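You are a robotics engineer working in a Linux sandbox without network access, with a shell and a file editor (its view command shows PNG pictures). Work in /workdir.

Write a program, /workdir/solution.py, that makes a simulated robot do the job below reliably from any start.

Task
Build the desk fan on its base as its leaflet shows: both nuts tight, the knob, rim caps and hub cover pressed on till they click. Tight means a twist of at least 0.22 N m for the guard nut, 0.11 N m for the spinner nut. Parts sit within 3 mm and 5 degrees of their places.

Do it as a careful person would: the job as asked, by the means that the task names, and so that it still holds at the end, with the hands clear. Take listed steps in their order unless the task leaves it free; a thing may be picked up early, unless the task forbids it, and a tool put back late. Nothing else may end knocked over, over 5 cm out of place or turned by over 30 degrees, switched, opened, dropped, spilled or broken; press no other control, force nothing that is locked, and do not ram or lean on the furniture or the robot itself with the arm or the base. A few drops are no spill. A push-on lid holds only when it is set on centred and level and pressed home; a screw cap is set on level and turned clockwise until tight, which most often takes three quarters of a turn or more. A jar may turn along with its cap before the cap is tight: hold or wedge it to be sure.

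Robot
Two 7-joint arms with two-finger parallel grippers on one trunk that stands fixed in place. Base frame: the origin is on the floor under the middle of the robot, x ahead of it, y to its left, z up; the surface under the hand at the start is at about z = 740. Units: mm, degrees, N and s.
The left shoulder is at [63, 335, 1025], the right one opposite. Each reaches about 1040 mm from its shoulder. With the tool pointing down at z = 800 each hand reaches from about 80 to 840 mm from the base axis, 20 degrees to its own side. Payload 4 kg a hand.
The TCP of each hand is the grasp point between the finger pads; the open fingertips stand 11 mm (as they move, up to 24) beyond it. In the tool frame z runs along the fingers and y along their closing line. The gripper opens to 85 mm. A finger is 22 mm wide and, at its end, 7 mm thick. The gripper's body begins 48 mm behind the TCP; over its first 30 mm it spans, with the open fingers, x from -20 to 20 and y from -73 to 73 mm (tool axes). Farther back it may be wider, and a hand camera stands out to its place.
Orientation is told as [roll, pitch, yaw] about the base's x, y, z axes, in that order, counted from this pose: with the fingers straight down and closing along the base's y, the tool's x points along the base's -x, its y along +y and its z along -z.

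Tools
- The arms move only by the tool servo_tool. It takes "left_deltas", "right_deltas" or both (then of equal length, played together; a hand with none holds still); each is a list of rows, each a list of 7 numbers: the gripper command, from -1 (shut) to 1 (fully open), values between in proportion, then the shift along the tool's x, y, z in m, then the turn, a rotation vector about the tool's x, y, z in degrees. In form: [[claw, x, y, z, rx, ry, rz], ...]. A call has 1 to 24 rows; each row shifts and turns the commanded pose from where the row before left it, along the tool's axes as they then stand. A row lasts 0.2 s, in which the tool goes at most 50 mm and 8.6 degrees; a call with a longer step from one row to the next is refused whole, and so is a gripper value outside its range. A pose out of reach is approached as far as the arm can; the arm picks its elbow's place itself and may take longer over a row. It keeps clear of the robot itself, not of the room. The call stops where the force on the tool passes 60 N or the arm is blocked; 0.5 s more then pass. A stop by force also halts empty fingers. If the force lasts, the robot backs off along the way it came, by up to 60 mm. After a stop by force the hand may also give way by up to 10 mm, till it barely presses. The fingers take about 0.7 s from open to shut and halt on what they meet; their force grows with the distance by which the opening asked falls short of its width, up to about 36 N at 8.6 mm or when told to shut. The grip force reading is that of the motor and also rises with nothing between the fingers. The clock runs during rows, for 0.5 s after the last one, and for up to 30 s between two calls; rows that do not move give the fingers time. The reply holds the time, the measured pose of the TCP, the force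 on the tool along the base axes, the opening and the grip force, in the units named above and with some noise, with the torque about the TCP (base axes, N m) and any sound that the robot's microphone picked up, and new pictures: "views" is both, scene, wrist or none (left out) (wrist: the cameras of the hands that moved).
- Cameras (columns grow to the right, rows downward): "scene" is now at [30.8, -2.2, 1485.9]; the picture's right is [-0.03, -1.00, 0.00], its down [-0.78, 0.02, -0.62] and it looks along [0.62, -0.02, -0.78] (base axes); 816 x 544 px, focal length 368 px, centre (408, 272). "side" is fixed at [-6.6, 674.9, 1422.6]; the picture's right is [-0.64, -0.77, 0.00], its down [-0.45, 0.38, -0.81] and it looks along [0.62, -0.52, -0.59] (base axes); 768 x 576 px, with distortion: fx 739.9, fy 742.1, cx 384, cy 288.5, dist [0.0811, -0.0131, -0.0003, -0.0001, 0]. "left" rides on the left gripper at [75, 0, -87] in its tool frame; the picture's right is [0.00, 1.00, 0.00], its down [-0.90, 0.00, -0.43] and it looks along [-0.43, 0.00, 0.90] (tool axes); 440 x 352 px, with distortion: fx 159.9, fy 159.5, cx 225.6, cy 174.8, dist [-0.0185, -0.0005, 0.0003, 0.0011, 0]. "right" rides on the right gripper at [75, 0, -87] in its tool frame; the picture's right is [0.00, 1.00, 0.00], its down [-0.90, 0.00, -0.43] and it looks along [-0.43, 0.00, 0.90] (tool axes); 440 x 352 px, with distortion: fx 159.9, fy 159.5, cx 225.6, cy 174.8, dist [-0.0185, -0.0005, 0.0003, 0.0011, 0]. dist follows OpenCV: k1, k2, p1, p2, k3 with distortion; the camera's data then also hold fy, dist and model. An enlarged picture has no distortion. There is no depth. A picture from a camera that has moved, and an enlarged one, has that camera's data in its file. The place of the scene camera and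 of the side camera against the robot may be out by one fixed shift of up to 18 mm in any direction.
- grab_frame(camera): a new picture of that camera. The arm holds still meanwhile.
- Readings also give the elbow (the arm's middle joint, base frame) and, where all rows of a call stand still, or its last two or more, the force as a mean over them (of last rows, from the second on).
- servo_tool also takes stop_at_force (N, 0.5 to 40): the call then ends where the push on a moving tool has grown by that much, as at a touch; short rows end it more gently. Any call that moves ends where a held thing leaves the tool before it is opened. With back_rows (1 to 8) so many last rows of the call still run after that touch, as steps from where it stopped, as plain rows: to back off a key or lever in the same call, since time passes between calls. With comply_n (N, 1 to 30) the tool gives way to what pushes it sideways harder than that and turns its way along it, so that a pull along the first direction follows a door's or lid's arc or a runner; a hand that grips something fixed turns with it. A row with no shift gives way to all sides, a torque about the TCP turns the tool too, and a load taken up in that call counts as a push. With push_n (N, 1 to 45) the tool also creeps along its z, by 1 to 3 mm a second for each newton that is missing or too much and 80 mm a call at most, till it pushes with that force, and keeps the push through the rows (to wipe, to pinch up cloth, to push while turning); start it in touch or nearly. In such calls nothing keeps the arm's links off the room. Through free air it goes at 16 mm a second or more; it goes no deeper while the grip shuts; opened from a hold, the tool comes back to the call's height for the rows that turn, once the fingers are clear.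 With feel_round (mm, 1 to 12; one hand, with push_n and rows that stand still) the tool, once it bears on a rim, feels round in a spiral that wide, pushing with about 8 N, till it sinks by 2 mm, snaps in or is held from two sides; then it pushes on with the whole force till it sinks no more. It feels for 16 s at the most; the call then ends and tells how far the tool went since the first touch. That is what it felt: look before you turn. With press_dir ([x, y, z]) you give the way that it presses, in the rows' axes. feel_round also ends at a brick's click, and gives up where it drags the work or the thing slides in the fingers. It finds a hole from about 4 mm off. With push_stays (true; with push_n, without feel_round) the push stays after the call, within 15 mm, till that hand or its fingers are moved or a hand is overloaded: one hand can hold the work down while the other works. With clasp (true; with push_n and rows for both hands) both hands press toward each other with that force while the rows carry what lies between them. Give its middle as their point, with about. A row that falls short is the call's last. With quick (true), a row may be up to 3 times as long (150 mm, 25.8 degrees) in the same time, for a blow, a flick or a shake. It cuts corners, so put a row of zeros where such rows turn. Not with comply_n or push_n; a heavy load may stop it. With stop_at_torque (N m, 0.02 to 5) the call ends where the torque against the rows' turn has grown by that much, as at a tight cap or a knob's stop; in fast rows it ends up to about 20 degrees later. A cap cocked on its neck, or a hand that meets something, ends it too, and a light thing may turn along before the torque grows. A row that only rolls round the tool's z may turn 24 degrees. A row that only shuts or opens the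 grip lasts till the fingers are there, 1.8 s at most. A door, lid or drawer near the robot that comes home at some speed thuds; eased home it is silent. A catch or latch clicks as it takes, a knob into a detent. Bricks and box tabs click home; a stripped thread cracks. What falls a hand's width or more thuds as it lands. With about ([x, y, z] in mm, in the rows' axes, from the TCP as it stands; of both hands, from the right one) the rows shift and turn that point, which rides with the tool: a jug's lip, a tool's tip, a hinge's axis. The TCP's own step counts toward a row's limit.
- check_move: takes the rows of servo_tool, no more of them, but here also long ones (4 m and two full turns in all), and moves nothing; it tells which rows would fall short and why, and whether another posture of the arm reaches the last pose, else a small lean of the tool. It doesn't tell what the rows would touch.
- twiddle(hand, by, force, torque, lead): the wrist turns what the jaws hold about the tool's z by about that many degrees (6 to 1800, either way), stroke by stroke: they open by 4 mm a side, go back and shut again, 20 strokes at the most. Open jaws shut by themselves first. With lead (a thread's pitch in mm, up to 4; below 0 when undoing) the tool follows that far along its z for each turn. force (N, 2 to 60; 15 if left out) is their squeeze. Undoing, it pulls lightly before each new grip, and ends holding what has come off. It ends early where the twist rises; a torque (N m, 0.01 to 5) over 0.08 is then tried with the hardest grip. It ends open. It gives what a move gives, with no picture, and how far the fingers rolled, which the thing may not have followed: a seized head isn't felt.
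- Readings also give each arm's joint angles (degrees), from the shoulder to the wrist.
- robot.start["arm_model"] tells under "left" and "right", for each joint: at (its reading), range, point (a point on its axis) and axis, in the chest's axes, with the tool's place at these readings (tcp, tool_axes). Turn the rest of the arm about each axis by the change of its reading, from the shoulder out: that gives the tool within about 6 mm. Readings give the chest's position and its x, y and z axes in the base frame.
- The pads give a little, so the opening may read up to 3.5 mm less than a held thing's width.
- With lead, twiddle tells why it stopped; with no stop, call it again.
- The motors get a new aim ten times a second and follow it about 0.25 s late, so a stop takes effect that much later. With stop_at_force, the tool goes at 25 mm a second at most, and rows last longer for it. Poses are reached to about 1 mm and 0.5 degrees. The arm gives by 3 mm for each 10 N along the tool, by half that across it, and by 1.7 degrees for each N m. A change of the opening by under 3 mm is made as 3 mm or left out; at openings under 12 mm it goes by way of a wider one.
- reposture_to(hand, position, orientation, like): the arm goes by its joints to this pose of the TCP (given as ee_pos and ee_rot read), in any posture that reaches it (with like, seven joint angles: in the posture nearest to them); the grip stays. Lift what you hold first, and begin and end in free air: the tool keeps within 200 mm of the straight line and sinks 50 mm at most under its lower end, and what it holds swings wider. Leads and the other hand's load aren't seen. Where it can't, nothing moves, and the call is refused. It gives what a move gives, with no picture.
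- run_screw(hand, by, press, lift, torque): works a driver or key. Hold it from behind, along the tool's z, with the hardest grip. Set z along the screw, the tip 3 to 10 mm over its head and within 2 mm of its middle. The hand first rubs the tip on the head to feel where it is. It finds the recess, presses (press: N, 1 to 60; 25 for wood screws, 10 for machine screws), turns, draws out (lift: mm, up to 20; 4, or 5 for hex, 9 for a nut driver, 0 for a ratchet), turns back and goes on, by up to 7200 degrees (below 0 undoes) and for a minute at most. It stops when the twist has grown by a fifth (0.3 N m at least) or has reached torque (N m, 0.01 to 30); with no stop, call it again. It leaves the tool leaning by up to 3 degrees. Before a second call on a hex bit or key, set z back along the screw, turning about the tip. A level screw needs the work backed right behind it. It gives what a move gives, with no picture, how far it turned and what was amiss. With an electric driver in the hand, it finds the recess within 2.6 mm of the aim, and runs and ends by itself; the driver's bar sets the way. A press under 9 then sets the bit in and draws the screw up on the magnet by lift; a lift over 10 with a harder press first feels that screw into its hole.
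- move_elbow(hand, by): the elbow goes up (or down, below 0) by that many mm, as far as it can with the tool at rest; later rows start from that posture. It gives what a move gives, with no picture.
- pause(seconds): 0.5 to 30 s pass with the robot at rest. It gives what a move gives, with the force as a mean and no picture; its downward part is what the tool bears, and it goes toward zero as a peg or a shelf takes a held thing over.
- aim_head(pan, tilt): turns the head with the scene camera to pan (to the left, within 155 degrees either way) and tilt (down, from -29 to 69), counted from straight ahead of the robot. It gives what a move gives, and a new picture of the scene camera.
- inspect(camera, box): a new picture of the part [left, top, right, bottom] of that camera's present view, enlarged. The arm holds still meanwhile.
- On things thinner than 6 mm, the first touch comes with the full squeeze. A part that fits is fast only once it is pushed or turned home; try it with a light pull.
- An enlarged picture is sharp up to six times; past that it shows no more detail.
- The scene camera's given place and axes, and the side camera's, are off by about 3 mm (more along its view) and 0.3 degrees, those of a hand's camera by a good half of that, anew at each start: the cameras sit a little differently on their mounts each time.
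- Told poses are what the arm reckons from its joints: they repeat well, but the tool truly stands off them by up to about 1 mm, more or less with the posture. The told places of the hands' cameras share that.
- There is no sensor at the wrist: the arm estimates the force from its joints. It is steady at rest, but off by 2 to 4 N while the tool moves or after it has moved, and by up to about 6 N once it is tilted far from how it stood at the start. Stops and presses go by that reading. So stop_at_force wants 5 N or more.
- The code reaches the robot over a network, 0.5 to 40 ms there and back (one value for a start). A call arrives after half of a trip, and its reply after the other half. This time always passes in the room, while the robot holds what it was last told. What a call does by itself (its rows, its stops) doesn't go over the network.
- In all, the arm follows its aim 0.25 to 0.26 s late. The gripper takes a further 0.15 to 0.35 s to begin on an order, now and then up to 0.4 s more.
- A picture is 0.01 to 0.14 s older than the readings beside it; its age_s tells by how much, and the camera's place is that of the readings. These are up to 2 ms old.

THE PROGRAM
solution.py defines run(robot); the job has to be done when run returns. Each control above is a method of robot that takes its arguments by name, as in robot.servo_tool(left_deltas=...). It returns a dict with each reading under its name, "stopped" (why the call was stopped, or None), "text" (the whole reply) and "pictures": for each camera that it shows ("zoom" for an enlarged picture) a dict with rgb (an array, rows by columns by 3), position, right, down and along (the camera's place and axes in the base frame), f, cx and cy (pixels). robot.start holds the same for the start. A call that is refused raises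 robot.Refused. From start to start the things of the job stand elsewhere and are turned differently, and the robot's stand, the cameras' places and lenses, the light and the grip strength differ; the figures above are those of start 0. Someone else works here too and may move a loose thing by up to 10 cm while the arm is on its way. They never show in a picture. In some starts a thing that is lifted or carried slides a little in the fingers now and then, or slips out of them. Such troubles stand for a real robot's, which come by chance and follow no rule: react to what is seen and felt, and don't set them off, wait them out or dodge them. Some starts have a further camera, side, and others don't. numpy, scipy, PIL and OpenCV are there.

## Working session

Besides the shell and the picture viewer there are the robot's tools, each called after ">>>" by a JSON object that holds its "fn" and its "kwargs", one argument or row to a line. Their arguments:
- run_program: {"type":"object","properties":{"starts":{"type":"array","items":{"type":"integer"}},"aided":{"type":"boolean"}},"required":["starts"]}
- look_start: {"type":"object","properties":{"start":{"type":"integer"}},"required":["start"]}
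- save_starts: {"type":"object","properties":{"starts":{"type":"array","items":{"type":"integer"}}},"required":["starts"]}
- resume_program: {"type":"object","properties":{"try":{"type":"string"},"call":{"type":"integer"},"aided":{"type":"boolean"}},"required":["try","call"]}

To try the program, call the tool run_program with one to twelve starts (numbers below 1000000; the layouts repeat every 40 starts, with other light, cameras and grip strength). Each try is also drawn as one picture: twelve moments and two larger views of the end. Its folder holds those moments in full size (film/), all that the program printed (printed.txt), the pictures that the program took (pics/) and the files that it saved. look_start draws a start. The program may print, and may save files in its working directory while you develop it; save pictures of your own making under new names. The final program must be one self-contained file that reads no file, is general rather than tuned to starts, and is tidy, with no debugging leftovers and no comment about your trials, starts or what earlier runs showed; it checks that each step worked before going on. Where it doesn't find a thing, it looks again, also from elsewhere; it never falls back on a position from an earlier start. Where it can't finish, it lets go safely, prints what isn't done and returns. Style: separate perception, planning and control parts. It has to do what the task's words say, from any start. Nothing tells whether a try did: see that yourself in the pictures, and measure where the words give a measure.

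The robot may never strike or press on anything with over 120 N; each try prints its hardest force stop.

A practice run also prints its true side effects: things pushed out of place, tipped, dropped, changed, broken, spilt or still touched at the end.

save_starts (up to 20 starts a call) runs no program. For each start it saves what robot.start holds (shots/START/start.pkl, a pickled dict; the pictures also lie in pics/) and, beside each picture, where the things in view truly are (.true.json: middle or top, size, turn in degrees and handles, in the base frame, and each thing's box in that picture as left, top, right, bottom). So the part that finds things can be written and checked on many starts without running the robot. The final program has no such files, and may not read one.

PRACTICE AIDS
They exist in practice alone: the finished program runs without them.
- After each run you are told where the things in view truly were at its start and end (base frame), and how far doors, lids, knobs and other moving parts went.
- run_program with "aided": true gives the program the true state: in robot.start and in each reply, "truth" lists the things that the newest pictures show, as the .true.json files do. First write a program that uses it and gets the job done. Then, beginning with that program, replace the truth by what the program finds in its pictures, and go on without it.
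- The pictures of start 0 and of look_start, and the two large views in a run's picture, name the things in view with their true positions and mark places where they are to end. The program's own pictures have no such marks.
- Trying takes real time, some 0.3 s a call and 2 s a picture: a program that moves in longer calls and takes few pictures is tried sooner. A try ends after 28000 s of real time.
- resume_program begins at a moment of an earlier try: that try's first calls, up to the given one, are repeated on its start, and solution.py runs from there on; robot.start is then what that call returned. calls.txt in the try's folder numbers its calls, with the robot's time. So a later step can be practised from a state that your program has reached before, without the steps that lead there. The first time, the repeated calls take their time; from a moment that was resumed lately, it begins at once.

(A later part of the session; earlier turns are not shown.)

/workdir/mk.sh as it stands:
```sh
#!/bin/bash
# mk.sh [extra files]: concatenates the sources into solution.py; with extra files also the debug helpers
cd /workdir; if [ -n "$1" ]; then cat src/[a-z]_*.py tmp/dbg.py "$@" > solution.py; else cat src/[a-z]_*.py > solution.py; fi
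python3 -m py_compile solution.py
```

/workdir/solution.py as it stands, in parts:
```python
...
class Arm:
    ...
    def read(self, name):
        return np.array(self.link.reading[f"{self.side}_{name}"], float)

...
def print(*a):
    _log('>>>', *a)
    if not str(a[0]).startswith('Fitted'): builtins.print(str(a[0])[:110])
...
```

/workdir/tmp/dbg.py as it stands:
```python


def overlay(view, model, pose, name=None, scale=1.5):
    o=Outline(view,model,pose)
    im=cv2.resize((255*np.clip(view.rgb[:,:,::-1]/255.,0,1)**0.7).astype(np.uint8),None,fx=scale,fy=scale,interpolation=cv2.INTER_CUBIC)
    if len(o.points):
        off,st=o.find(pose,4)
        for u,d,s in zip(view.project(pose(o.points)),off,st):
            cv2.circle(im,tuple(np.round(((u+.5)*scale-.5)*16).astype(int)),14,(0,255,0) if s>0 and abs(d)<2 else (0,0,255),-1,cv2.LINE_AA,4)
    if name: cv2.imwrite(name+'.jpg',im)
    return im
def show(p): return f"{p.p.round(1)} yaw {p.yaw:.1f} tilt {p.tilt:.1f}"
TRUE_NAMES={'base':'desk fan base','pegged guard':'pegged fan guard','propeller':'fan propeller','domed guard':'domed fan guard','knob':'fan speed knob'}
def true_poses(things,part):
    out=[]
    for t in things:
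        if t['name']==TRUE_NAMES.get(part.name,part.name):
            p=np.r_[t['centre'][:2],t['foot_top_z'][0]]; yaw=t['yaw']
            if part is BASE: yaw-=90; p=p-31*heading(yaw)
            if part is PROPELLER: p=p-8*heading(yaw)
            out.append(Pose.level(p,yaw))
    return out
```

>>> {"fn": "resume_program", "kwargs": {
  "try": "071_start108",
  "call": 499,
  "aided": true
}}

```text
start 108: the program ran to its end; ended at 1084 s after 55 calls; force stops 0; side effects: none; picture: runs/072_start108/film.png
truly, at the start (base frame, mm): desk fan base middle [575.0, 78.0, 818.0], turned -99.0 degrees; pegged fan guard middle [641.0, 285.0, 770.0], turned -90.0 degrees; fan propeller middle [555.0, -125.0, 757.0], turned -93.0 degrees; domed fan guard middle [646.0, -278.0, 767.0], turned -93.0 degrees; guard nut middle [696.0, 425.0, 750.0], turned -90.0 degrees; spinner nut middle [626.0, 425.0, 751.0], turned -90.0 degrees; rim cap middle [509.0, 370.0, 751.0], turned -90.0 degrees; rim cap middle [509.0, 320.0, 751.0], turned -90.0 degrees; rim cap middle [509.0, 270.0, 751.0], turned -90.0 degrees; rim cap middle [509.0, 220.0, 751.0], turned -90.0 degrees; hub cover middle [497.0, -344.0, 752.0], turned 30.0 degrees; fan speed knob middle [501.0, 532.0, 748.0], turned 94.0 degrees; fan blade tray middle [607.0, -204.0, 745.0], turned -93.0 degrees; fan nuts tray middle [611.0, 325.0, 745.0], turned -90.0 degrees
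truly, at the end (base frame, mm): desk fan base middle [399.0, 51.0, 818.0], turned -99.0 degrees; pegged fan guard middle [429.0, 46.0, 866.0], turned -98.0 degrees; fan propeller middle [432.0, 39.0, 874.0], turned -74.0 degrees; domed fan guard middle [429.0, 46.0, 899.0], turned -98.0 degrees; guard nut middle [429.0, 46.0, 851.0], turned -150.0 degrees; spinner nut middle [429.0, 46.0, 895.0], turned -136.0 degrees; rim cap middle [375.0, 118.0, 890.0], turned -143.0 degrees; rim cap middle [501.0, 100.0, 890.0], turned -47.0 degrees; rim cap middle [483.0, -26.0, 890.0], turned -133.0 degrees; rim cap middle [357.0, -8.0, 890.0], turned -48.0 degrees; hub cover middle [429.0, 46.0, 919.0], turned 76.0 degrees; fan speed knob middle [326.0, 62.0, 776.0], turned -4.0 degrees; stock card middle [90.0, -567.0, 851.0], turned -176.0 degrees; fan nuts tray middle [611.0, 325.0, 745.0], turned -90.0 degrees
Trouble: resumed.
```

```bash
cd /workdir && cat runs/072_start108/printed.txt; cut -c1-200 runs/072_start108/trace.txt | tail -40; cp -r src bak/src_072; echo; grep -n "Trouble\|DROPPED" runs/071_start92/trace.txt | cut -c1-200
```

```text
Trouble: resumed.
[1007.3 #502] survey
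[1008.3 #505]    o001_locate_base [430.9  46.  740.6] yaw 170.9 tilt 0.1 s 0.83 moved [2.3 2.9 0. ] err [ 1.3 -0.2  0.6] yaw -0.1 cpu 0.4
[1008.3 #505]    loose []
[1008.3 #505]    true  [('hub cover', [427.0, 36.0, 926.0], 28)]
[1012.7 #507]    o002_locate_base [429.6  42.9 740.6] yaw 171.2 tilt 0.1 s 0.74 moved [-1.4 -3.1  0. ] err [-0.1 -3.2  0.6] yaw 0.2 cpu 0.3
[1014.0 #509]    o003_locate_base [429.3  43.  740.6] yaw 171.2 tilt 0.1 s 0.74 moved [-0.2  0.   0. ] err [-0.3 -3.2  0.6] yaw 0.2 cpu 0.3
[1014.0 #510]    o004_locate_base [429.4  43.1 740.7] yaw 171.2 tilt 0.1 s 0.77 moved [0.1 0.1 0.1] err [-0.2 -3.1  0.7] yaw 0.2 cpu 0.3
[1014.0 #511]    o005_locate_seated_hub_cover [428.1  36.9 919.1] yaw -4.4 tilt 27.2 s 0.89 moved [-1.9 -6.3  8.8] err [ 1.1  0.9 12.1] TRUETILT 28 cpu 0.4
[1014.0 #511] take left hub cover 
[1018.4 #513]    o006_locate_loose_hub_cover [425.5  39.4 919.1] yaw -0.1 tilt 27.2 s 0.88 moved [-2.6  2.5 -0. ] err [-1.5  3.4 12.1] TRUETILT 28 cpu 0.2
[1020.1 #515]    o007_locate_loose_hub_cover [425.2  39.2 919.1] yaw 4.3 tilt 27.2 s 0.85 moved [-0.3 -0.3 -0. ] err [-1.8  3.2 12.1] TRUETILT 28 cpu 0.2
[1023.9 #517]    lowered left touch False at [-0.2 -0.3  0.1] F [ 0.9 -1.9  1.4] foot 
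[1025.7 #518]    gripped [424.8  38.  944.3] [-0.1 -0.1 69.9] w 41.6 wrist -51 grasp [-1.2  0.  25.2]
[1027.4 #519] set_down left
[1037.3 #522]    servo_tool left touch  | p [ 314.9 -131.   765. ] F [-2.7 -0.3  3.1] w 41.6
[1037.3 #522]    lowered left touch True at [-0.1 -0.   7.9] F [-2.7 -0.3  3.1] foot [ 319.9 -140.     1.9]
[1040.1 #524]    set down as hub cover [ 320. -140.  740.] [ -0.2  26.8 118.8] [ 61.  36.  -0. 117.  33.   0. -32.]
[1040.1 #524] take left hub cover 
[1042.3 #526]    o008_locate_loose_hub_cover [ 317.6 -140.5  740. ] yaw 115.3 tilt 0.0 s 0.92 moved [-2.4 -0.5 -0. ] err [-1.4 -2.5 -0. ] cpu 0.2
[1045.9 #528]    o009_locate_loose_hub_cover [ 317.6 -140.4  740. ] yaw 115.1 tilt 0.0 s 0.99 moved [ 0.   0.2 -0. ] err [-1.4 -2.4 -0. ] cpu 0.2
[1051.4 #530]    lowered left touch False at [ 0.5 -0.   0. ] F [-0.2 -0.2  2. ] foot 
[1053.0 #531]    gripped [ 318.  -140.2  765. ] [  0.3  -0.2 115.3] w 41.6 wrist 5 grasp [ 0.1  0.  25. ]
[1055.1 #532] put_on left hub cover
[1058.6 #535]    o010_locate_base [428.4  43.8 740.7] yaw 171.1 tilt 0.1 s 0.77 moved [-1.   0.8  0. ] err [-1.2 -2.3  0.7] yaw 0.1 cpu 0.4
[1060.2 #537]    o011_locate_held_hub_cover [427.9  42.3 944.7] yaw 137.1 tilt 0.1 s 0.84 moved [-1.3 -1.4  0. ] err [-0.1 -2.7 -0.3] cpu 0.0
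[1060.2 #537]       free [ 0.3 -0.2  0.4] tilt 0.4 s 0.84
[1060.2 #538]    o012_locate_base [428.4  43.6 740.7] yaw 171.1 tilt 0.1 s 0.79 moved [ 0.  -0.2  0. ] err [-1.2 -2.5  0.7] yaw 0.1 cpu 0.3
[1064.4 #540]    servo_tool left touch  | p [430.2  45.3 936.5] F [-0.9 -1.5  3.5] w 41.6
[1064.4 #540]    lowered left touch True at [0.4 0.1 3.2] F [-0.9 -1.5  3.5] foot [429.   43.9 171.5]
[1067.2 #542] press left hub cover
[1071.2 #544]    servo_tool left touch  | p [429.4  43.5 952.2] F [-1.9 -0.4  2.6] w 0.0
[1071.2 #544]    lowered left touch True at [ 0.5 -0.3  5.6] F [-1.9 -0.4  2.6] foot 
[1072.9 #545]    push left [-2.6  0.6 15.3] p [429.2  43.5 952. ]
[1074.2 #546]    push left [-3.9  1.6 20.7] p [429.2  43.5 951.9]
[1075.5 #547]    servo_tool left None snap | p [429.1  43.8 950.8] F [-4.7  2.2 23.9] w 0.0
[1075.5 #547]    push left [-4.7  2.2 23.9] p [429.1  43.8 950.8]
[1078.3 #549] >>> Fitted the hub cover.
[1078.3 #549]    STATE 549
[1078.3 #549] free_hands
[1084.3 #554]    (move repeated) left [ 400.  480. 1090.] [-0.1 -0.1  0.5] [-6.  8. 22. 90. -3. 83.  4.]

14:[  41.1 #21] >>> Trouble: the left arm does not reach [438.  39. 878.].
73:[ 186.6 #115] >>> Trouble: the left arm was stopped: stopped in row 6 (left hand): the held thing left the tool; the commanded pose is now the measured one.
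117:[ 302.0 #177] >>> DROPPED guard nut at [406.  54. 942.]
119:[ 302.0 #177] >>> Trouble: the left arm was stopped: the held thing left the tool (emulated).
180:[ 523.8 #257] >>> DROPPED spinner nut at [627. 423. 985.]
182:[ 523.8 #257] >>> Trouble: the left arm was stopped: the held thing left the tool (emulated).
257:[ 754.3 #354] >>> Trouble: the right arm was stopped: stopped in row 4 (right hand): the held thing left the tool; the commanded pose is now the measured one.
```

```bash
cd /workdir; sed -n 1,32p runs/071_start92/trace.txt | cut -c1-220; sed -n 260,460p src/g_plan.py
```

```text
[   7.3 #2]    right_elbow left [ 399.5  480.4 1090.3] [-20.   8.   5.  90.  -0.  82.   1.]
[  14.9 #7]    o001_locate_base_base [601.4  83.7 740. ] yaw 178.9 tilt 0.0 s 0.87 moved [ 5.4 -0.3 -0. ] err [-3.5 -5.8 -0. ] yaw -0.1 cpu 0.6
[  18.9 #10]    o002_locate_base [608.4  88.9 740. ] yaw 179.0 tilt 0.0 s 0.89 moved [7.  5.2 0. ] err [ 3.4 -0.6  0. ] yaw 0.0 cpu 0.1
[  18.9 #10]    loose [('pegged guard', [648.0, 288.0]), ('domed guard', [644.0, -280.0]), ('propeller', [556.0, -118.0]), ('hub cover', [514.0, -322.0]), ('guard nut', [698.0, 424.0]), ('knob', [458.0, 492.0]), ('spinne
[  18.9 #10]    true  [('fan speed', [458.0, 494.0, 748.0], 0)]
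[  18.9 #10]    head mount [-4.9 -6.1  1. ]
[  18.9 #10] draw_base_near
[  18.9 #10] take left base
[  25.1 #12]    o003_locate_base [603.5  87.5 740. ] yaw 179.0 tilt 0.0 s 0.91 moved [-4.9 -1.3  0. ] err [-1.5 -1.9  0. ] yaw 0.0 cpu 0.1
[  26.8 #14]    o004_locate_base [603.5  87.6 740. ] yaw 179.2 tilt 0.0 s 0.91 moved [0.  0.1 0. ] err [-1.5 -1.9  0. ] yaw 0.2 cpu 0.1
[  32.2 #16]    lowered left touch False at [ 0.4  0.3 -0.5] F [0.  0.  2.2] foot 
[  33.6 #17]    gripped [605.1  87.9 869.2] [-0.2  0.  89.3] w 28.1 wrist -50 grasp [  0.3   0.  129.2]
[  41.1 #21]    MOVE FAILED left [438.4  38.8 878.1] [6.9 1.3 7.8] [ 16.  37. -34.  93.  25.  57.  32.] w 6.0
[  41.1 #21] >>> Trouble: the left arm does not reach [438.  39. 878.].
[  41.1 #21]    STATE 21
[  41.1 #21] free_hands
[  43.2 #23]    servo_tool left touch  | p [443.4  41.8 885.1] F [-2.2  2.2  1. ] w 6.0
[  51.5 #27]    (move repeated) left [ 400.  480. 1090.] [ 0.3 -0.5 -0.2] [-27.   8.  -4.  90.   1.  82.  -0.]
[  51.5 #27] survey
[  52.5 #30]    o005_locate_base [446.   44.8 740. ] yaw 175.3 tilt 0.0 s 0.34 moved [ 1.5  2.6 -0. ] err [ 2.1 -0.2 -0. ] yaw 10.3 cpu 0.1
[  52.5 #31]    o006_locate_base [445.9  44.6 740. ] yaw 164.5 tilt 0.0 s 0.94 moved [1.3 2.4 0. ] err [ 1.9 -0.4  0. ] yaw -0.5 cpu 0.3
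[  52.5 #31]    loose [('pegged guard', [646.0, 286.0]), ('domed guard', [644.0, -282.0]), ('propeller', [556.0, -120.0]), ('hub cover', [514.0, -324.0]), ('guard nut', [698.0, 424.0]), ('knob', [458.0, 492.0]), ('spinne
[  52.5 #31]    true  [('fan speed', [458.0, 494.0, 748.0], 0)]
[  52.5 #31] draw_base_near
[  52.5 #31] take left base
[  58.5 #33]    o007_locate_base [441.6  43.6 740. ] yaw 164.8 tilt 0.0 s 0.95 moved [-4.3 -1.   0. ] err [-2.4 -1.4  0. ] yaw -0.2 cpu 0.1
[  60.1 #35]    o008_locate_base [441.1  43.6 740. ] yaw 164.7 tilt 0.0 s 0.94 moved [-0.5  0.   0. ] err [-2.9 -1.4  0. ] yaw -0.3 cpu 0.1
[  65.6 #37]    lowered left touch False at [0.2 0.5 0. ] F [-0.4 -0.6  0. ] foot 
[  66.7 #38]    gripped [443.2  43.8 869.7] [-0.6 -0.3 74.6] w 28.1 wrist -46 grasp [  1.4   0.  129.6]
[  75.8 #43] calibrate right
[  80.9 #45]    (move repeated) left [ 400.  480. 1090.] [0.8 0.1 0.4] [-27.   8.  -4.  89.   1.  83.   0.]
[  87.4 #49]    o009_locate_base [409.3  57.2 740. ] yaw 164.3 tilt 0.0 s 0.86 moved [ 3.4  2.6 -0. ] err [ 3.3  1.2 -0. ] yaw -0.7 cpu 0.1
    """The tool pose that takes a thing best; its middle lies offset from the pads' middle.

    A fallen plug is taken so that the hand can lean far over with it. The hand also leans
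    to get at a plug that stands close to something tall.
    """
    plug, leans = thing.part.upright, (-35, -20, 20, 35)
    if thing.part is plug.lying:
        styles = list(itertools.product((-10, -5.5, 0, 5.5, 10), (0, *leans)))
        return _best_grip(world, reach, thing, styles)[0]
    style = (5.5, -15) if plug.socket and thing.part.fallen else (offset, 0)
    grips = [_best_grip(world, reach, thing, [style])]
    if plug.socket and grips[0][1] > 2 * CROWDED:
        grips.append(_best_grip(world, reach, thing, [(0, lean) for lean in leans]))
    return min(grips, key=lambda grip: grip[1])[0]


def plan_drawing_out(world, reach, thing):
    """A far-leant tool pose that reaches in under the guard for a thing, and its cost."""
    part, pose = thing.part, thing.pose
    span, tools, costs = 2 * part.radius, [], []
    for yaw, lean in itertools.product(range(0, 360, 10), (-45, 45, 58, FLATTEST_LEAN)):
        tips = (pose.p - heading(yaw) * 8 * np.sign(lean)
                + UP * (11 * abs(np.sin(np.radians(lean))) + 2))
        tool = tool_pose(tips, yaw, lean) @ Pose(-UP * fingertip(span))
        askew = abs(np.sin(np.radians(2 * (yaw - pose.yaw)))) if part.period else 0.0
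        tools.append(tool)
        costs.append(reach.strain(tool @ STAND_OFF) + 5 * reach.intrusion(tool @ STAND_OFF)
                     + reach.strain(tool) + 3 * askew + 12 * world.missed(tool))
    others = world.parts(but=thing)
    costs += (crowding(world, others, tools, span, headroom=3)
              + crowding(world, others, [tool @ STAND_OFF for tool in tools], span))
    return tools[costs.argmin()], costs.min()


def expected_grasp(tool, thing):
    """A thing's pose in the tool's frame, once the pads have centred and squared it."""
    part, grasp = thing.part, tool.inverse() @ thing.pose
    axis = unit(grasp.R[:, 2] * [1, 0, 1])
    along = grasp.R[:, 0] if part.period else np.array([-1.0, 0.0, 0.0])
    across = unit(np.cross(axis, along))
    foot = grasp.p if part.holds else grasp.p * [1, 0, 1]
    return Pose(foot, np.stack([np.cross(across, axis), across, axis], 1))


def plan_placing(world, reach, part, grasp, seat, lift=25.0):
    """The turn of a seat at which a held part goes onto it best, and the cost of that."""
    seats = [seat @ Pose.level((0, 0, 0), yaw) for yaw in np.arange(0, 360, part.period or 15)]
    tools = [turned @ grasp.inverse() for turned in seats]
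    costs = crowding(world, world.parts(), tools, part.width)
    costs += [reach.strain(tool.shifted(UP * lift)) + reach.distance(tool.p) / 200
              for tool in tools]
    return seat.inverse() @ seats[costs.argmin()], costs.min()


def plan_offset(world, reach, step):
    """A rim cap is held at that edge of the pads which will face the fan."""
    if step.part is not RIM_CAP:
        return 0.0
    height = step.part.tips + fingertip(step.part.width)
    seat = world.seat(step, step.rest)
    return min((4.5, -4.5), key=lambda offset: plan_placing(
        world, reach, step.part, Pose((-offset, 0, height), FINGERS_DOWN), seat)[1])


def plan_lookout(reach, part, grasp, tool, coming_from):
    """A pose high over the seat from which the held part leaves the fan in sight."""
    high = Pose([*tool.p[:2], TRAVEL_Z], tool.R)
    if not part.is_big:
        return reach.drawn_in(high)
    sides = (np.sign(grasp.p[1]),) if part.holds else (1, -1)
    aside = [high @ Pose((-30, side * (part.radius + 30), 0)) for side in sides]
    return reach.drawn_in(min(aside, key=lambda pose: np.linalg.norm(pose.p - coming_from)
                              + 10 * reach.awkwardness(pose)))


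def plan_press_way(world, reach, step):
    """Down, leant against the arm's own give and toward the shaft, so the fan does not rock."""
    seat = world.seat(step, 0).p
    inward = (world.fan.p - seat) / PEG_CIRCLE * (step.part is RIM_CAP)
    return -UP - 0.1 * reach.outward(seat) + 0.1 * inward


def clear_spots(world, reach, part, near, distances):
    """Places with flat room for a part and a hand, at such distances from the shoulder.

    Those nearest to a point come first.
    """
    spots = np.array([(x, y, TABLE_Z) for x in range(280, 760, 20) for y in range(-560, 561, 20)])
    flat = np.isin(world.height_map(), (TABLE_Z, TRAY_Z))
    room = CELL * ndimage.distance_transform_edt(flat)[plan_cells(spots)] - part.radius
    away = np.array([reach.distance(spot) for spot in spots])
    costs = (50 * np.clip(5 - room, 0, None) + 15 * np.clip(35 - room, 0, None)
             + 10 * np.abs(away - np.clip(away, *distances))
             + 10 * np.clip(210 - np.linalg.norm(spots - world.fan.p, axis=1), 0, None)
             + np.linalg.norm((spots - near)[:, :2], axis=1))
    return [np.r_[spot[:2], world.table.ground(spot)] for spot in spots[np.argsort(costs)[:60]]]


def plan_righting(world, reach, part, grasp, near):
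    """A tool pose that sets a fallen plug down a quarter turn nearer to upright, and the thing
    that it is then. None where the grasp or the room does not allow that."""
    plug = part.upright
    stance, top = (plug, -grasp.R[:, 0]) if part is plug.lying else (plug.lying, -grasp.R[:, 2])
    lean = np.degrees(np.arctan2(top[0], -top[2])) % 360 - 90 * stance.fallen
    if lean > FLATTEST_LEAN + 26 or abs(top[1]) > 0.5:
        return None
    from_middle = Pose(-grasp(UP * part.height / 2))
    spots = [Pose.level(spot, bearing(reach.outward(spot)) + 180)
             for spot in clear_spots(world, reach, part, near, (540, 680))]
    tools = [tool_pose(spot(UP * stance.height / 2), spot.yaw, min(lean, FLATTEST_LEAN))
             @ from_middle for spot in spots]
    costs = crowding(world, world.parts(), [tool.shifted(UP * 6) for tool in tools], part.width)
    best = np.argmin(costs + np.arange(len(costs)) / 10)
    return (tools[best], Thing(stance, spots[best])) if costs[best] < 2 * CROWDED else None


def plan_setting_down(world, reach, part, grasp, near):
    """A tool pose that sets a held part down in the clear, and the thing that it is then."""
    is_fallen_plug = part.fallen and part.upright.socket
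    righting = is_fallen_plug and plan_righting(world, reach, part, grasp, near)
    if righting:
        return righting
    point = clear_spots(world, reach, part, near, (320, 640))[0]
    across = Pose.level(point, bearing(reach.outward(point)) + 90)
    spot = across @ plan_placing(world, reach, part, grasp, across)[0]
    return spot @ grasp.inverse(), Thing(part, spot)


def plan_handover(reach, part, grasp):
    """Two level tool poses that face each other: this arm offers an inverted part, and the
    other one takes it by its top. On a small part the two pairs of fingers cross."""
    side, upright = np.sign(reach.shoulder[1]), part.upright
    offer = tool_pose(MEETING_POINT, 90 * side, 90)
    askew = np.cross((offer @ grasp).R[:, 2], [0, side, 0])
    offer = Pose(offer.p, turn(np.degrees(askew)) @ offer.R)
    height = upright.tips + upright.spare / 2 + fingertip(upright.width)
    grip = tool_pose((offer @ grasp @ part.flip)(UP * height), -90 * side, 90)
    return offer, grip if part.is_big else grip @ Pose(R=turn(UP * 90 * side))


def plan_base_shift(world, reaches):
    """A shift over free table that brings the base well within the reach of both hands."""
    snug, roomy, wide = (world.plate(margin) for margin in (3, 8, 25))
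    loose = [(thing.part, thing.pose) for thing in world.loose]
    shifts = [np.array([x, y, 0.0]) for x in range(0, -330, -10) for y in range(-100, 101, 10)]

    def cost(shift):
        shaft = world.fan.p + shift
        way = np.concatenate([snug + share * shift for share in np.linspace(0.1, 1, 10)])
        on_the_way = world.heights(way, loose)
        return (30 * ((on_the_way > TABLE_Z) & (on_the_way < CLUTTER_Z)).sum()
                + 200 * (world.heights(roomy + shift, loose) != TABLE_Z).sum()
                + 20 * (~world.table.area[plan_cells(wide + shift)]).sum()
                + sum(2 * max(reach.distance(shaft) - 580, 0) for reach in reaches)
                + sum(2 * max(190 - np.linalg.norm((pose.p - shaft)[:2]), 0) for _, pose in loose)
                + 0.1 * np.linalg.norm(shift) + 10 * shift.any())

    return min(shifts, key=cost)


def _best_rest(world, reach, rests, work):
    """The tool pose whose shut fingertips bear best on a spot, clear of the other hand.

    rests: the choices as (spot, yaw, lean, roll, cost). work: the other hand works over this point.
    """
    tools = [tool_pose(spot, yaw, lean) @ Pose((0, 0, -fingertip(0)), turn(UP * roll))
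             for spot, yaw, lean, roll, _ in rests]
    costs = crowding(world, world.parts(), [tool.shifted(UP * 14) for tool in tools], 0)
    hull = hand_hull(0, 0).reshape(-1, 3)
    for index, tool in enumerate(tools):
        off = tool(hull) - work
        swept = (np.linalg.norm(off[:, :2], axis=1) < 125) & (off[:, 2] > 0)
        costs[index] += 5 * reach.awkwardness(tool) + swept.sum() + rests[index][-1]
    return tools[costs.argmin()]


def plan_steadying(world, reach):
    """A leant pose that bears on the base's plate, under the guard."""
    side = np.sign(world.fan.inverse()(reach.shoulder)[1])
    spot = world.fan([100, side * 41, 28.2])
    rests = [(spot, world.fan.yaw + side * (90 - swing), lean, roll,
              abs(roll) / 60 + abs(swing - 15) / 30)
             for swing in range(-15, 46, 15) for lean in (40, 50) for roll in (0, 60, -60, 90, -90)]
    return _best_rest(world, reach, rests, world.fan.p + UP * 160)


def plan_tray_hold(world, reach, thing, grip):
    """A leant pose that bears on a tray's floor, close to a thing that the other hand grips."""
    floor, middle = grown(world.table.trays, -14), np.r_[thing.pose.p[:2], TRAY_Z]
    spots = {way: middle + heading(way) * 70 for way in range(0, 360, 10)}
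    rests = [(spot, way + swing, 42, roll, abs(swing) / 15 + 1000 * (not floor[plan_cells(spot)]))
             for way, spot in spots.items() for swing in (-30, 0, 30) for roll in (0, 90, -90)]
    return _best_rest(world, reach, rests, grip([35, 0, -40]))
```

```bash
cd /workdir && cat src/h_control.py
```

```text
# ============================================================================
# Control: the robot's tools behind a small interface
# ============================================================================

ROW_SHIFT, ROW_TURN, ROW_ROLL, MAX_ROWS = 45.0, 8.0, 22.0, 24
GENTLY = 12.0                                    # mm a row, near things
STROKE_ROWS = 11
STROKE_FEED = STROKE_ROWS * ROW_ROLL / 360       # the threads have a pitch of 1 mm
TOUCH = 7.0


class Trouble(Exception):
    """A step did not go as it should."""


def row_motion(row):
    """The motion that a row asks for. The robot takes rows to 0.1 mm and 0.01 degrees."""
    return Pose(1000 * np.array(row[1:4]), turn(row[4:]))


class Link:
    """The robot with its newest readings, and the count of the clicks that it has heard."""

    def __init__(self, robot):
        self.robot, self.reading, self.clicks = robot, dict(robot.start), 0

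    def call(self, tool, **arguments):
        try:
            reply = getattr(self.robot, tool)(**arguments)
        except self.robot.Refused as refusal:
            raise Trouble(f"{tool} was refused: {refusal}") from None
        self.reading.update(reply)
        self.clicks += any(word in str(reply.get("heard")) for word in ("snap", "click"))
        return reply


class Camera:
    """One camera: takes enlarged pictures of places in the room."""

    def __init__(self, link, name):
        self.link, self.name = link, name
        self.whole = link.robot.start["pictures"][name]
        self.mount, self.gains = Pose(), np.ones(3)

    def pose(self):
        return camera_pose(self.whole)

    def screens(self):
        return []

    def view(self, picture):
        return View(picture, self.mount, self.gains, self.screens())

    def look(self, points=None):
        """A view that just holds these points, or all that the camera sees."""
        size = np.array(self.whole["rgb"].shape[1::-1])
        low, high = np.zeros(2), size.astype(float)
        if points is not None:
            local = (self.pose() @ self.mount).inverse()(points)
            pixels = (local[:, :2] / np.maximum(local[:, 2:], 10) * self.whole["f"]
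                      + [self.whole["cx"], self.whole["cy"]])
            pixels = np.clip(pixels, 0, size)
            span = size * np.clip((np.ptp(pixels, axis=0) / size).max(), 1 / 6, 1)
            low = np.clip((pixels.min(0) + pixels.max(0) - span) / 2, 0, size - span)
            high = low + span
        box = [int(round(v)) for v in (*low, *high)]
        return self.view(self.link.call("inspect", camera=self.name, box=box)["pictures"]["zoom"])


class HeadCamera(Camera):

    def aim(self, pan, tilt):
        self.whole = self.link.call("aim_head", pan=pan, tilt=tilt)["pictures"]["scene"]


class HandCamera(Camera):

    def __init__(self, link, arm):
        super().__init__(link, arm.side)
        self.arm = arm
        self.in_tool = arm.pose.inverse() @ camera_pose(self.whole)

    def pose(self):
        return self.arm.pose @ self.in_tool

    def screens(self):
        return [(hand_solids(self.arm.opening), self.arm.pose)]


class Arm:
    """One arm: straight moves of its tool, its gripper, and its camera."""

    def __init__(self, link, side):
        self.link, self.side = link, side
        model = link.robot.start["arm_model"][side]
        self.reach = Reach(model, np.array(link.reading["chest position"]))
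        self.wrist_sense = -np.sign(np.dot(model["axis"][6], model["tool_axes"][2]))
        self.claw, self.aim = 1.0, self.pose
        self.held, self.grasp = None, None
        self.camera = HandCamera(link, self)

    def read(self, name):
        return np.array(self.link.reading[f"{self.side}_{name}"], float)

    @property
    def pose(self):
        attitude = Rotation.from_euler("xyz", self.read("ee_rot"), degrees=True).as_matrix()
        return Pose(self.read("ee_pos"), attitude @ FINGERS_DOWN)

    @property
    def opening(self):
        return float(self.read("gripper_width"))

    @property
    def push(self):
        return float(self.read("wrist_force")[2])

    @property
    def wrist(self):
        """The last joint's angle, counted the way the tool's yaw is."""
        return float(self.wrist_sense * self.read("joint angles")[6])

    @property
    def lean(self):
        return 180 - self.aim.tilt

    @property
    def swivel(self):
        """How far the elbow has swung from the top."""
        joints = self.read("joint angles")
        return abs(joints[2]) if joints[1] > 0 else 180.0

    @property
    def is_gripping(self):
        """Whether something keeps the fingers wider than they were told."""
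        return self.opening > (self.claw + 1) * 42.5 + 2.0

    def holds(self, part):
        return abs(self.opening - part.width) < 2.0

    def _yaw_change(self, target):
        """The way round to the target's yaw that keeps the last joint within its range."""
        change = wrap(yaw_and_tilt(target)[0] - yaw_and_tilt(self.aim)[0])
        outward = self.reach.outward
        swing = wrap(bearing(outward(target.p)) - bearing(outward(self.aim.p)))
        if abs(change) < 10 and abs(swing) < 10:
            return change
        return min((change - 360, change, change + 360), key=lambda c: abs(self.wrist + c - swing))

    def rows_to(self, target, step=ROW_SHIFT):
        start = self.aim
        (yaw, tilt), (_, end_tilt) = yaw_and_tilt(start), yaw_and_tilt(target)
        change = self._yaw_change(target)
        count = int(np.ceil(max(np.linalg.norm(target.p - start.p) / step, 1e-3,
                                (abs(change) + np.linalg.norm(end_tilt - tilt)) / ROW_TURN)))
        rows, before = [], start
        for share in np.arange(1, count + 1) / count:
            pose = Pose(start.p + share * (target.p - start.p),
                        turn(tilt + share * (end_tilt - tilt)) @ turn(UP * (yaw + share * change))
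                        @ FINGERS_DOWN)
            change_in_tool = before.inverse() @ pose
            rows.append([self.claw, *np.round(change_in_tool.p / 1000, 4),
                         *np.round(rotvec_of(change_in_tool.R), 2)])
            before = before @ row_motion(rows[-1])
        return rows

    def play(self, rows, **options):
        """Runs rows; gives the reason for a stop, or None."""
        for first in range(0, len(rows), MAX_ROWS):
            batch = [[float(v) for v in row] for row in rows[first:first + MAX_ROWS]]
            reply = self.link.call("servo_tool", **{f"{self.side}_deltas": batch}, **options)
            if reply["stopped"]:
                self.aim = self.pose
                return reply["stopped"]
            for row in batch:
                self.aim = self.aim @ row_motion(row)
        return None

    def still(self, count=1):
        return [[self.claw, 0, 0, 0, 0, 0, 0]] * count

    def move(self, target, step=ROW_SHIFT):
        """A move through free air that has to arrive, with whatever the hand holds.

        Each arrival also draws the aim toward the reading, so that the two do not drift apart.
        """
        for _ in range(3):
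            stopped = self.play(self.rows_to(target, step) + self.still())
            if stopped:
                raise Trouble(f"the {self.side} arm was stopped: {stopped}")
            if self.held and not self.is_gripping:
                raise Trouble(f"the {self.held.name} has left the fingers")
            miss = np.r_[self.pose.p - target.p, rotvec_of(self.pose.R @ target.R.T)]
            arrived = np.linalg.norm(miss[:3]) < 1.6 and np.linalg.norm(miss[3:]) < 1.0
            self.aim = self.aim.nudged(miss * (0.4 if arrived else 0.9))
            if arrived:
                return
        if np.linalg.norm(miss[:3]) > 4 or np.linalg.norm(miss[3:]) > 2:
            raise Trouble(f"the {self.side} arm does not reach {target.p.round()}")

    def rise(self, z=TRAVEL_Z, step=ROW_SHIFT):
        if self.aim.p[2] < z - 1:
            self.move(self.reach.above(self.aim, z), step)

    def is_over(self, target):
        return (np.linalg.norm((target.p - self.aim.p)[:2]) < 20
                and abs(self._yaw_change(target)) < 15)

    def travel(self, target):
        """Up, across over everything on the table, and down to the target."""
        if not self.is_over(target):
            self.rise()
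            if self.swivel > 80 and self.lean < 2:
                self.right_elbow()
            if target.p[2] < TRAVEL_Z - 1:
                self.move(self.reach.above(target, TRAVEL_Z))
        self.move(target, GENTLY if target.p[2] < TRAVEL_Z - 1 else ROW_SHIFT)

    def right_elbow(self):
        """High up, brings the elbow back on top: swung far round, it limits the reach."""
        self.rise(REST_Z)
        like = self.reach.elbow_up(self.aim.p) + [float(self.read("joint angles")[6])]
        try:
            self.link.call("reposture_to", hand=self.side, position=self.read("ee_pos").tolist(),
                           orientation=self.read("ee_rot").tolist(), like=like)
        except Trouble:
            self.link.call("move_elbow", hand=self.side, by=200)
        self.aim = self.pose

    def park(self):
        rest = self.reach.over(np.array([400, 480 * np.sign(self.reach.shoulder[1]), 0]), REST_Z)
        if np.linalg.norm(self.aim.p - rest.p) > 5:
            self.travel(rest)
            if self.swivel > 25:
                self.right_elbow()

    def feel(self, target, force=TOUCH, step=4.0):
        """Moves toward the target till something is touched; tells whether it was."""
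        return self.play(self.rows_to(target, step), stop_at_force=force) is not None

    def lower(self, target, forces, low_enough, step=4.0):
        """Feels down to the target. Stopped above a height, it goes on with the next force."""
        for force in forces:
            touched = self.feel(target, force, step)
            if not touched or self.pose.p[2] < low_enough:
                break
        return touched

    def is_caught(self):
        """Eases off and pulls lightly: tells whether the held part is fast on something."""
        self.play(self.rows_to(self.pose.shifted(UP * 2.5), 2.5) + self.still())
        start = self.aim
        if not self.feel(start.shifted(UP * 10), 6, step=1.5):
            return False
        self.play(self.rows_to(start, 2.5))
        return True

    def pull_free(self):
        """A long, steady pull on a held part that sticks. It is let go if it does not come."""
        start = self.aim
        for _ in range(30):
            risen = min(self.pose.p[2] - start.p[2], 10)
            self.play(self.rows_to(start.shifted(UP * (risen + 10)), 2) + self.still(15))
            if self.pose.p[2] > start.p[2] + 17:
                return
        self.play(self.rows_to(start, 2))
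        self.let_go(self.held)
        raise Trouble("a part does not come off the tray")

    def _push_down(self, rows, force, **options):
        self.play(self.still(rows), push_n=force, press_dir=(-UP @ self.aim.R).tolist(), **options)
        self.aim = self.pose

    def bear_down(self, force):
        """Pushes straight down, and keeps that up while the other hand works."""
        self._push_down(8, force, push_stays=True)

    def feel_round(self):
        """With the held part on the brink of its seat, feels round till it sinks."""
        self._push_down(2, 8, feel_round=3)

    def set_opening(self, opening):
        """The opening that the fingers take with the next rows."""
        self.claw = float(np.clip(opening / 42.5 - 1, -1, 1))

    def grip(self, opening):
        self.set_opening(opening)
        self.play(self.still())

    def let_go(self, part):
        self.held = None
        self.grip(part.width + FINGER_ROOM)

    def stroke_yaw(self):
        """The yaw from which a stroke stays in the middle of the last joint's range."""
        return yaw_and_tilt(self.aim)[0] + STROKE_ROWS * ROW_ROLL / 2 - self.wrist

    def stroke(self, width, feed):
        """A light grip turns a nut clockwise and follows it down; the open jaws turn back."""
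        sinks = np.diff(np.round(np.linspace(0, feed, STROKE_ROWS + 1) / 1000, 4))
        self.set_opening(width - 3)
        rows = self.still() + [[self.claw, 0, 0, sink, 0, 0, ROW_ROLL] for sink in sinks]
        self.set_opening(width + FINGER_ROOM)
        rows += self.still() + [[self.claw, 0, 0, 0, 0, 0, -ROW_ROLL]] * STROKE_ROWS
        stopped = self.play(rows)
        if stopped:
            raise Trouble(f"the {self.side} arm was stopped: {stopped}")

    def twiddle(self, by, torque):
        """Turns a nut on with the wrist's own strokes; tells whether it came to a stop."""
        reply = self.link.call("twiddle", hand=self.side, by=by, torque=torque, lead=1.0)
        self.aim = self.pose
        self.set_opening(self.opening)
        return bool(reply["stopped"])
```

```bash
cd /workdir && ./mk.sh && cp solution.py bak/solution_073.py && wc -l solution.py && awk 'length>100{print FILENAME": "FNR}' solution.py; grep -n -i "truth\|debug\|trial\|start [0-9]\|run [0-9]\|open(\|pickle\|imwrite\|TODO\|earlier run\|emulat" solution.py; grep -n "print(" solution.py; grep -n "#" solution.py | grep -v "=====" | cut -c1-150; sed -n 1,30p solution.py
cat > tmp/unused.py <<'E'
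import ast,re,collections
src=open('/workdir/solution.py').read(); t=ast.parse(src)
names=[n.name for n in ast.walk(t) if isinstance(n,(ast.FunctionDef,ast.ClassDef))]
for n in t.body:
    if isinstance(n,ast.Assign):
        for x in n.targets:
            names+=[y.id for y in ast.walk(x) if isinstance(y,ast.Name) and isinstance(y.ctx,ast.Store)]
print([n for n in set(names) if len(re.findall(r'\b'+n+r'\b',src))<2 and not n.startswith('__')])
E
python3 tmp/unused.py
```

```text
2406 solution.py
2382:                print(f"Trouble: {trouble}.")
2393:            print(f"Fitted the {self.steps.pop(0).part.name}.")
2401:        print("Not done: " + ", ".join(step.part.name for step in job.steps) + ".")
2406:            print(f"Trouble in taking the hands clear: {trouble}.")
15:# Geometry
96:# Shapes. A part is a list of solids in its own frame, z up from its foot.
97:# A solid gives its outline (points, tangents, outward hints, edge rounding)
98:# and the distance at which rays enter it.
360:PROPELLER.cover[1] = Tube(NOTHING, 70, 1, 13)    # between its blades, anything may show
393:# Perception, fine: fitting a part's outline to the edges in pictures
396:BLUENESS = np.array([0, 0, 1, 1, -1, 0, 0])      # sign of blue minus red, by tone
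598:# Perception, coarse: a plan of the table, and spotting parts on it by their tones
833:# Perception, measuring: where a part stands, how it is held, how it is seated
842:ENOUGH = 0.48                                    # of an outline, to take a part as found
843:SURELY = 0.6                                     # of it, to take a part as fitted
844:PLAINLY = 0.75                                   # of it, to try no other pose
845:CLEARLY = 0.08                                   # more of it, to prefer a less likely pose
1043:# Planning: the leaflet's steps, what stands where, and how the hands take things
1047:MEETING_POINT = np.array([480.0, 0.0, REST_Z])   # where one hand gives a part to the other
1048:STAND_OFF = Pose(-UP * 110)                      # in the tool frame, from a grip under the guard
1049:HEADROOM = 60.0                                  # the guard hangs higher than this over the table
1052:CRAMPED = 300.0                                  # the wrist keeps this far from the shoulder
1053:CROWDED = 20.0                                   # the cost of a hand that touches something
1093:        self.mirages = []                        # where a closer look did not find a part
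1094:        self.misses = []                         # the grips that did not get their part
1495:# Control: the robot's tools behind a small interface
1499:GENTLY = 12.0                                    # mm a row, near things
1501:STROKE_FEED = STROKE_ROWS * ROW_ROLL / 360       # the threads have a pitch of 1 mm
1811:# The job
1842:    # ---- Looking round
1950:    # ---- Getting ready
1994:        arm.play(arm.rows_to(arm.aim.shifted(UP * 9), 3))    # stretched out, the arm sags under it
2017:    # ---- Taking a part
2083:        world.misses.append(grip)                # should this fail, another way in is tried next
2093:        arm.play(arm.rows_to(grip @ STAND_OFF, GENTLY))    # a lost part stops this half way out
2162:    # ---- Fitting a part
2344:    # ---- The whole
"""Builds the desk fan on its base, in the order of its leaflet.

Layout: geometry helpers, the shapes of the parts, perception, planning,
control, and the job itself. Lengths are in mm, angles in degrees, forces in N.
"""
import itertools

import cv2
import numpy as np
from scipy import ndimage
from scipy.spatial.transform import Rotation


# ============================================================================
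# Geometry
# ============================================================================

UP = np.array([0.0, 0.0, 1.0])
FINGERS_DOWN = np.diag([-1.0, 1.0, -1.0])


def unit(v):
    v = np.asarray(v, float)
    return v / np.maximum(np.linalg.norm(v, axis=-1, keepdims=True), 1e-9)


def turn(rotvec):
    return Rotation.from_rotvec(np.asarray(rotvec, float), degrees=True).as_matrix()


['run']
```

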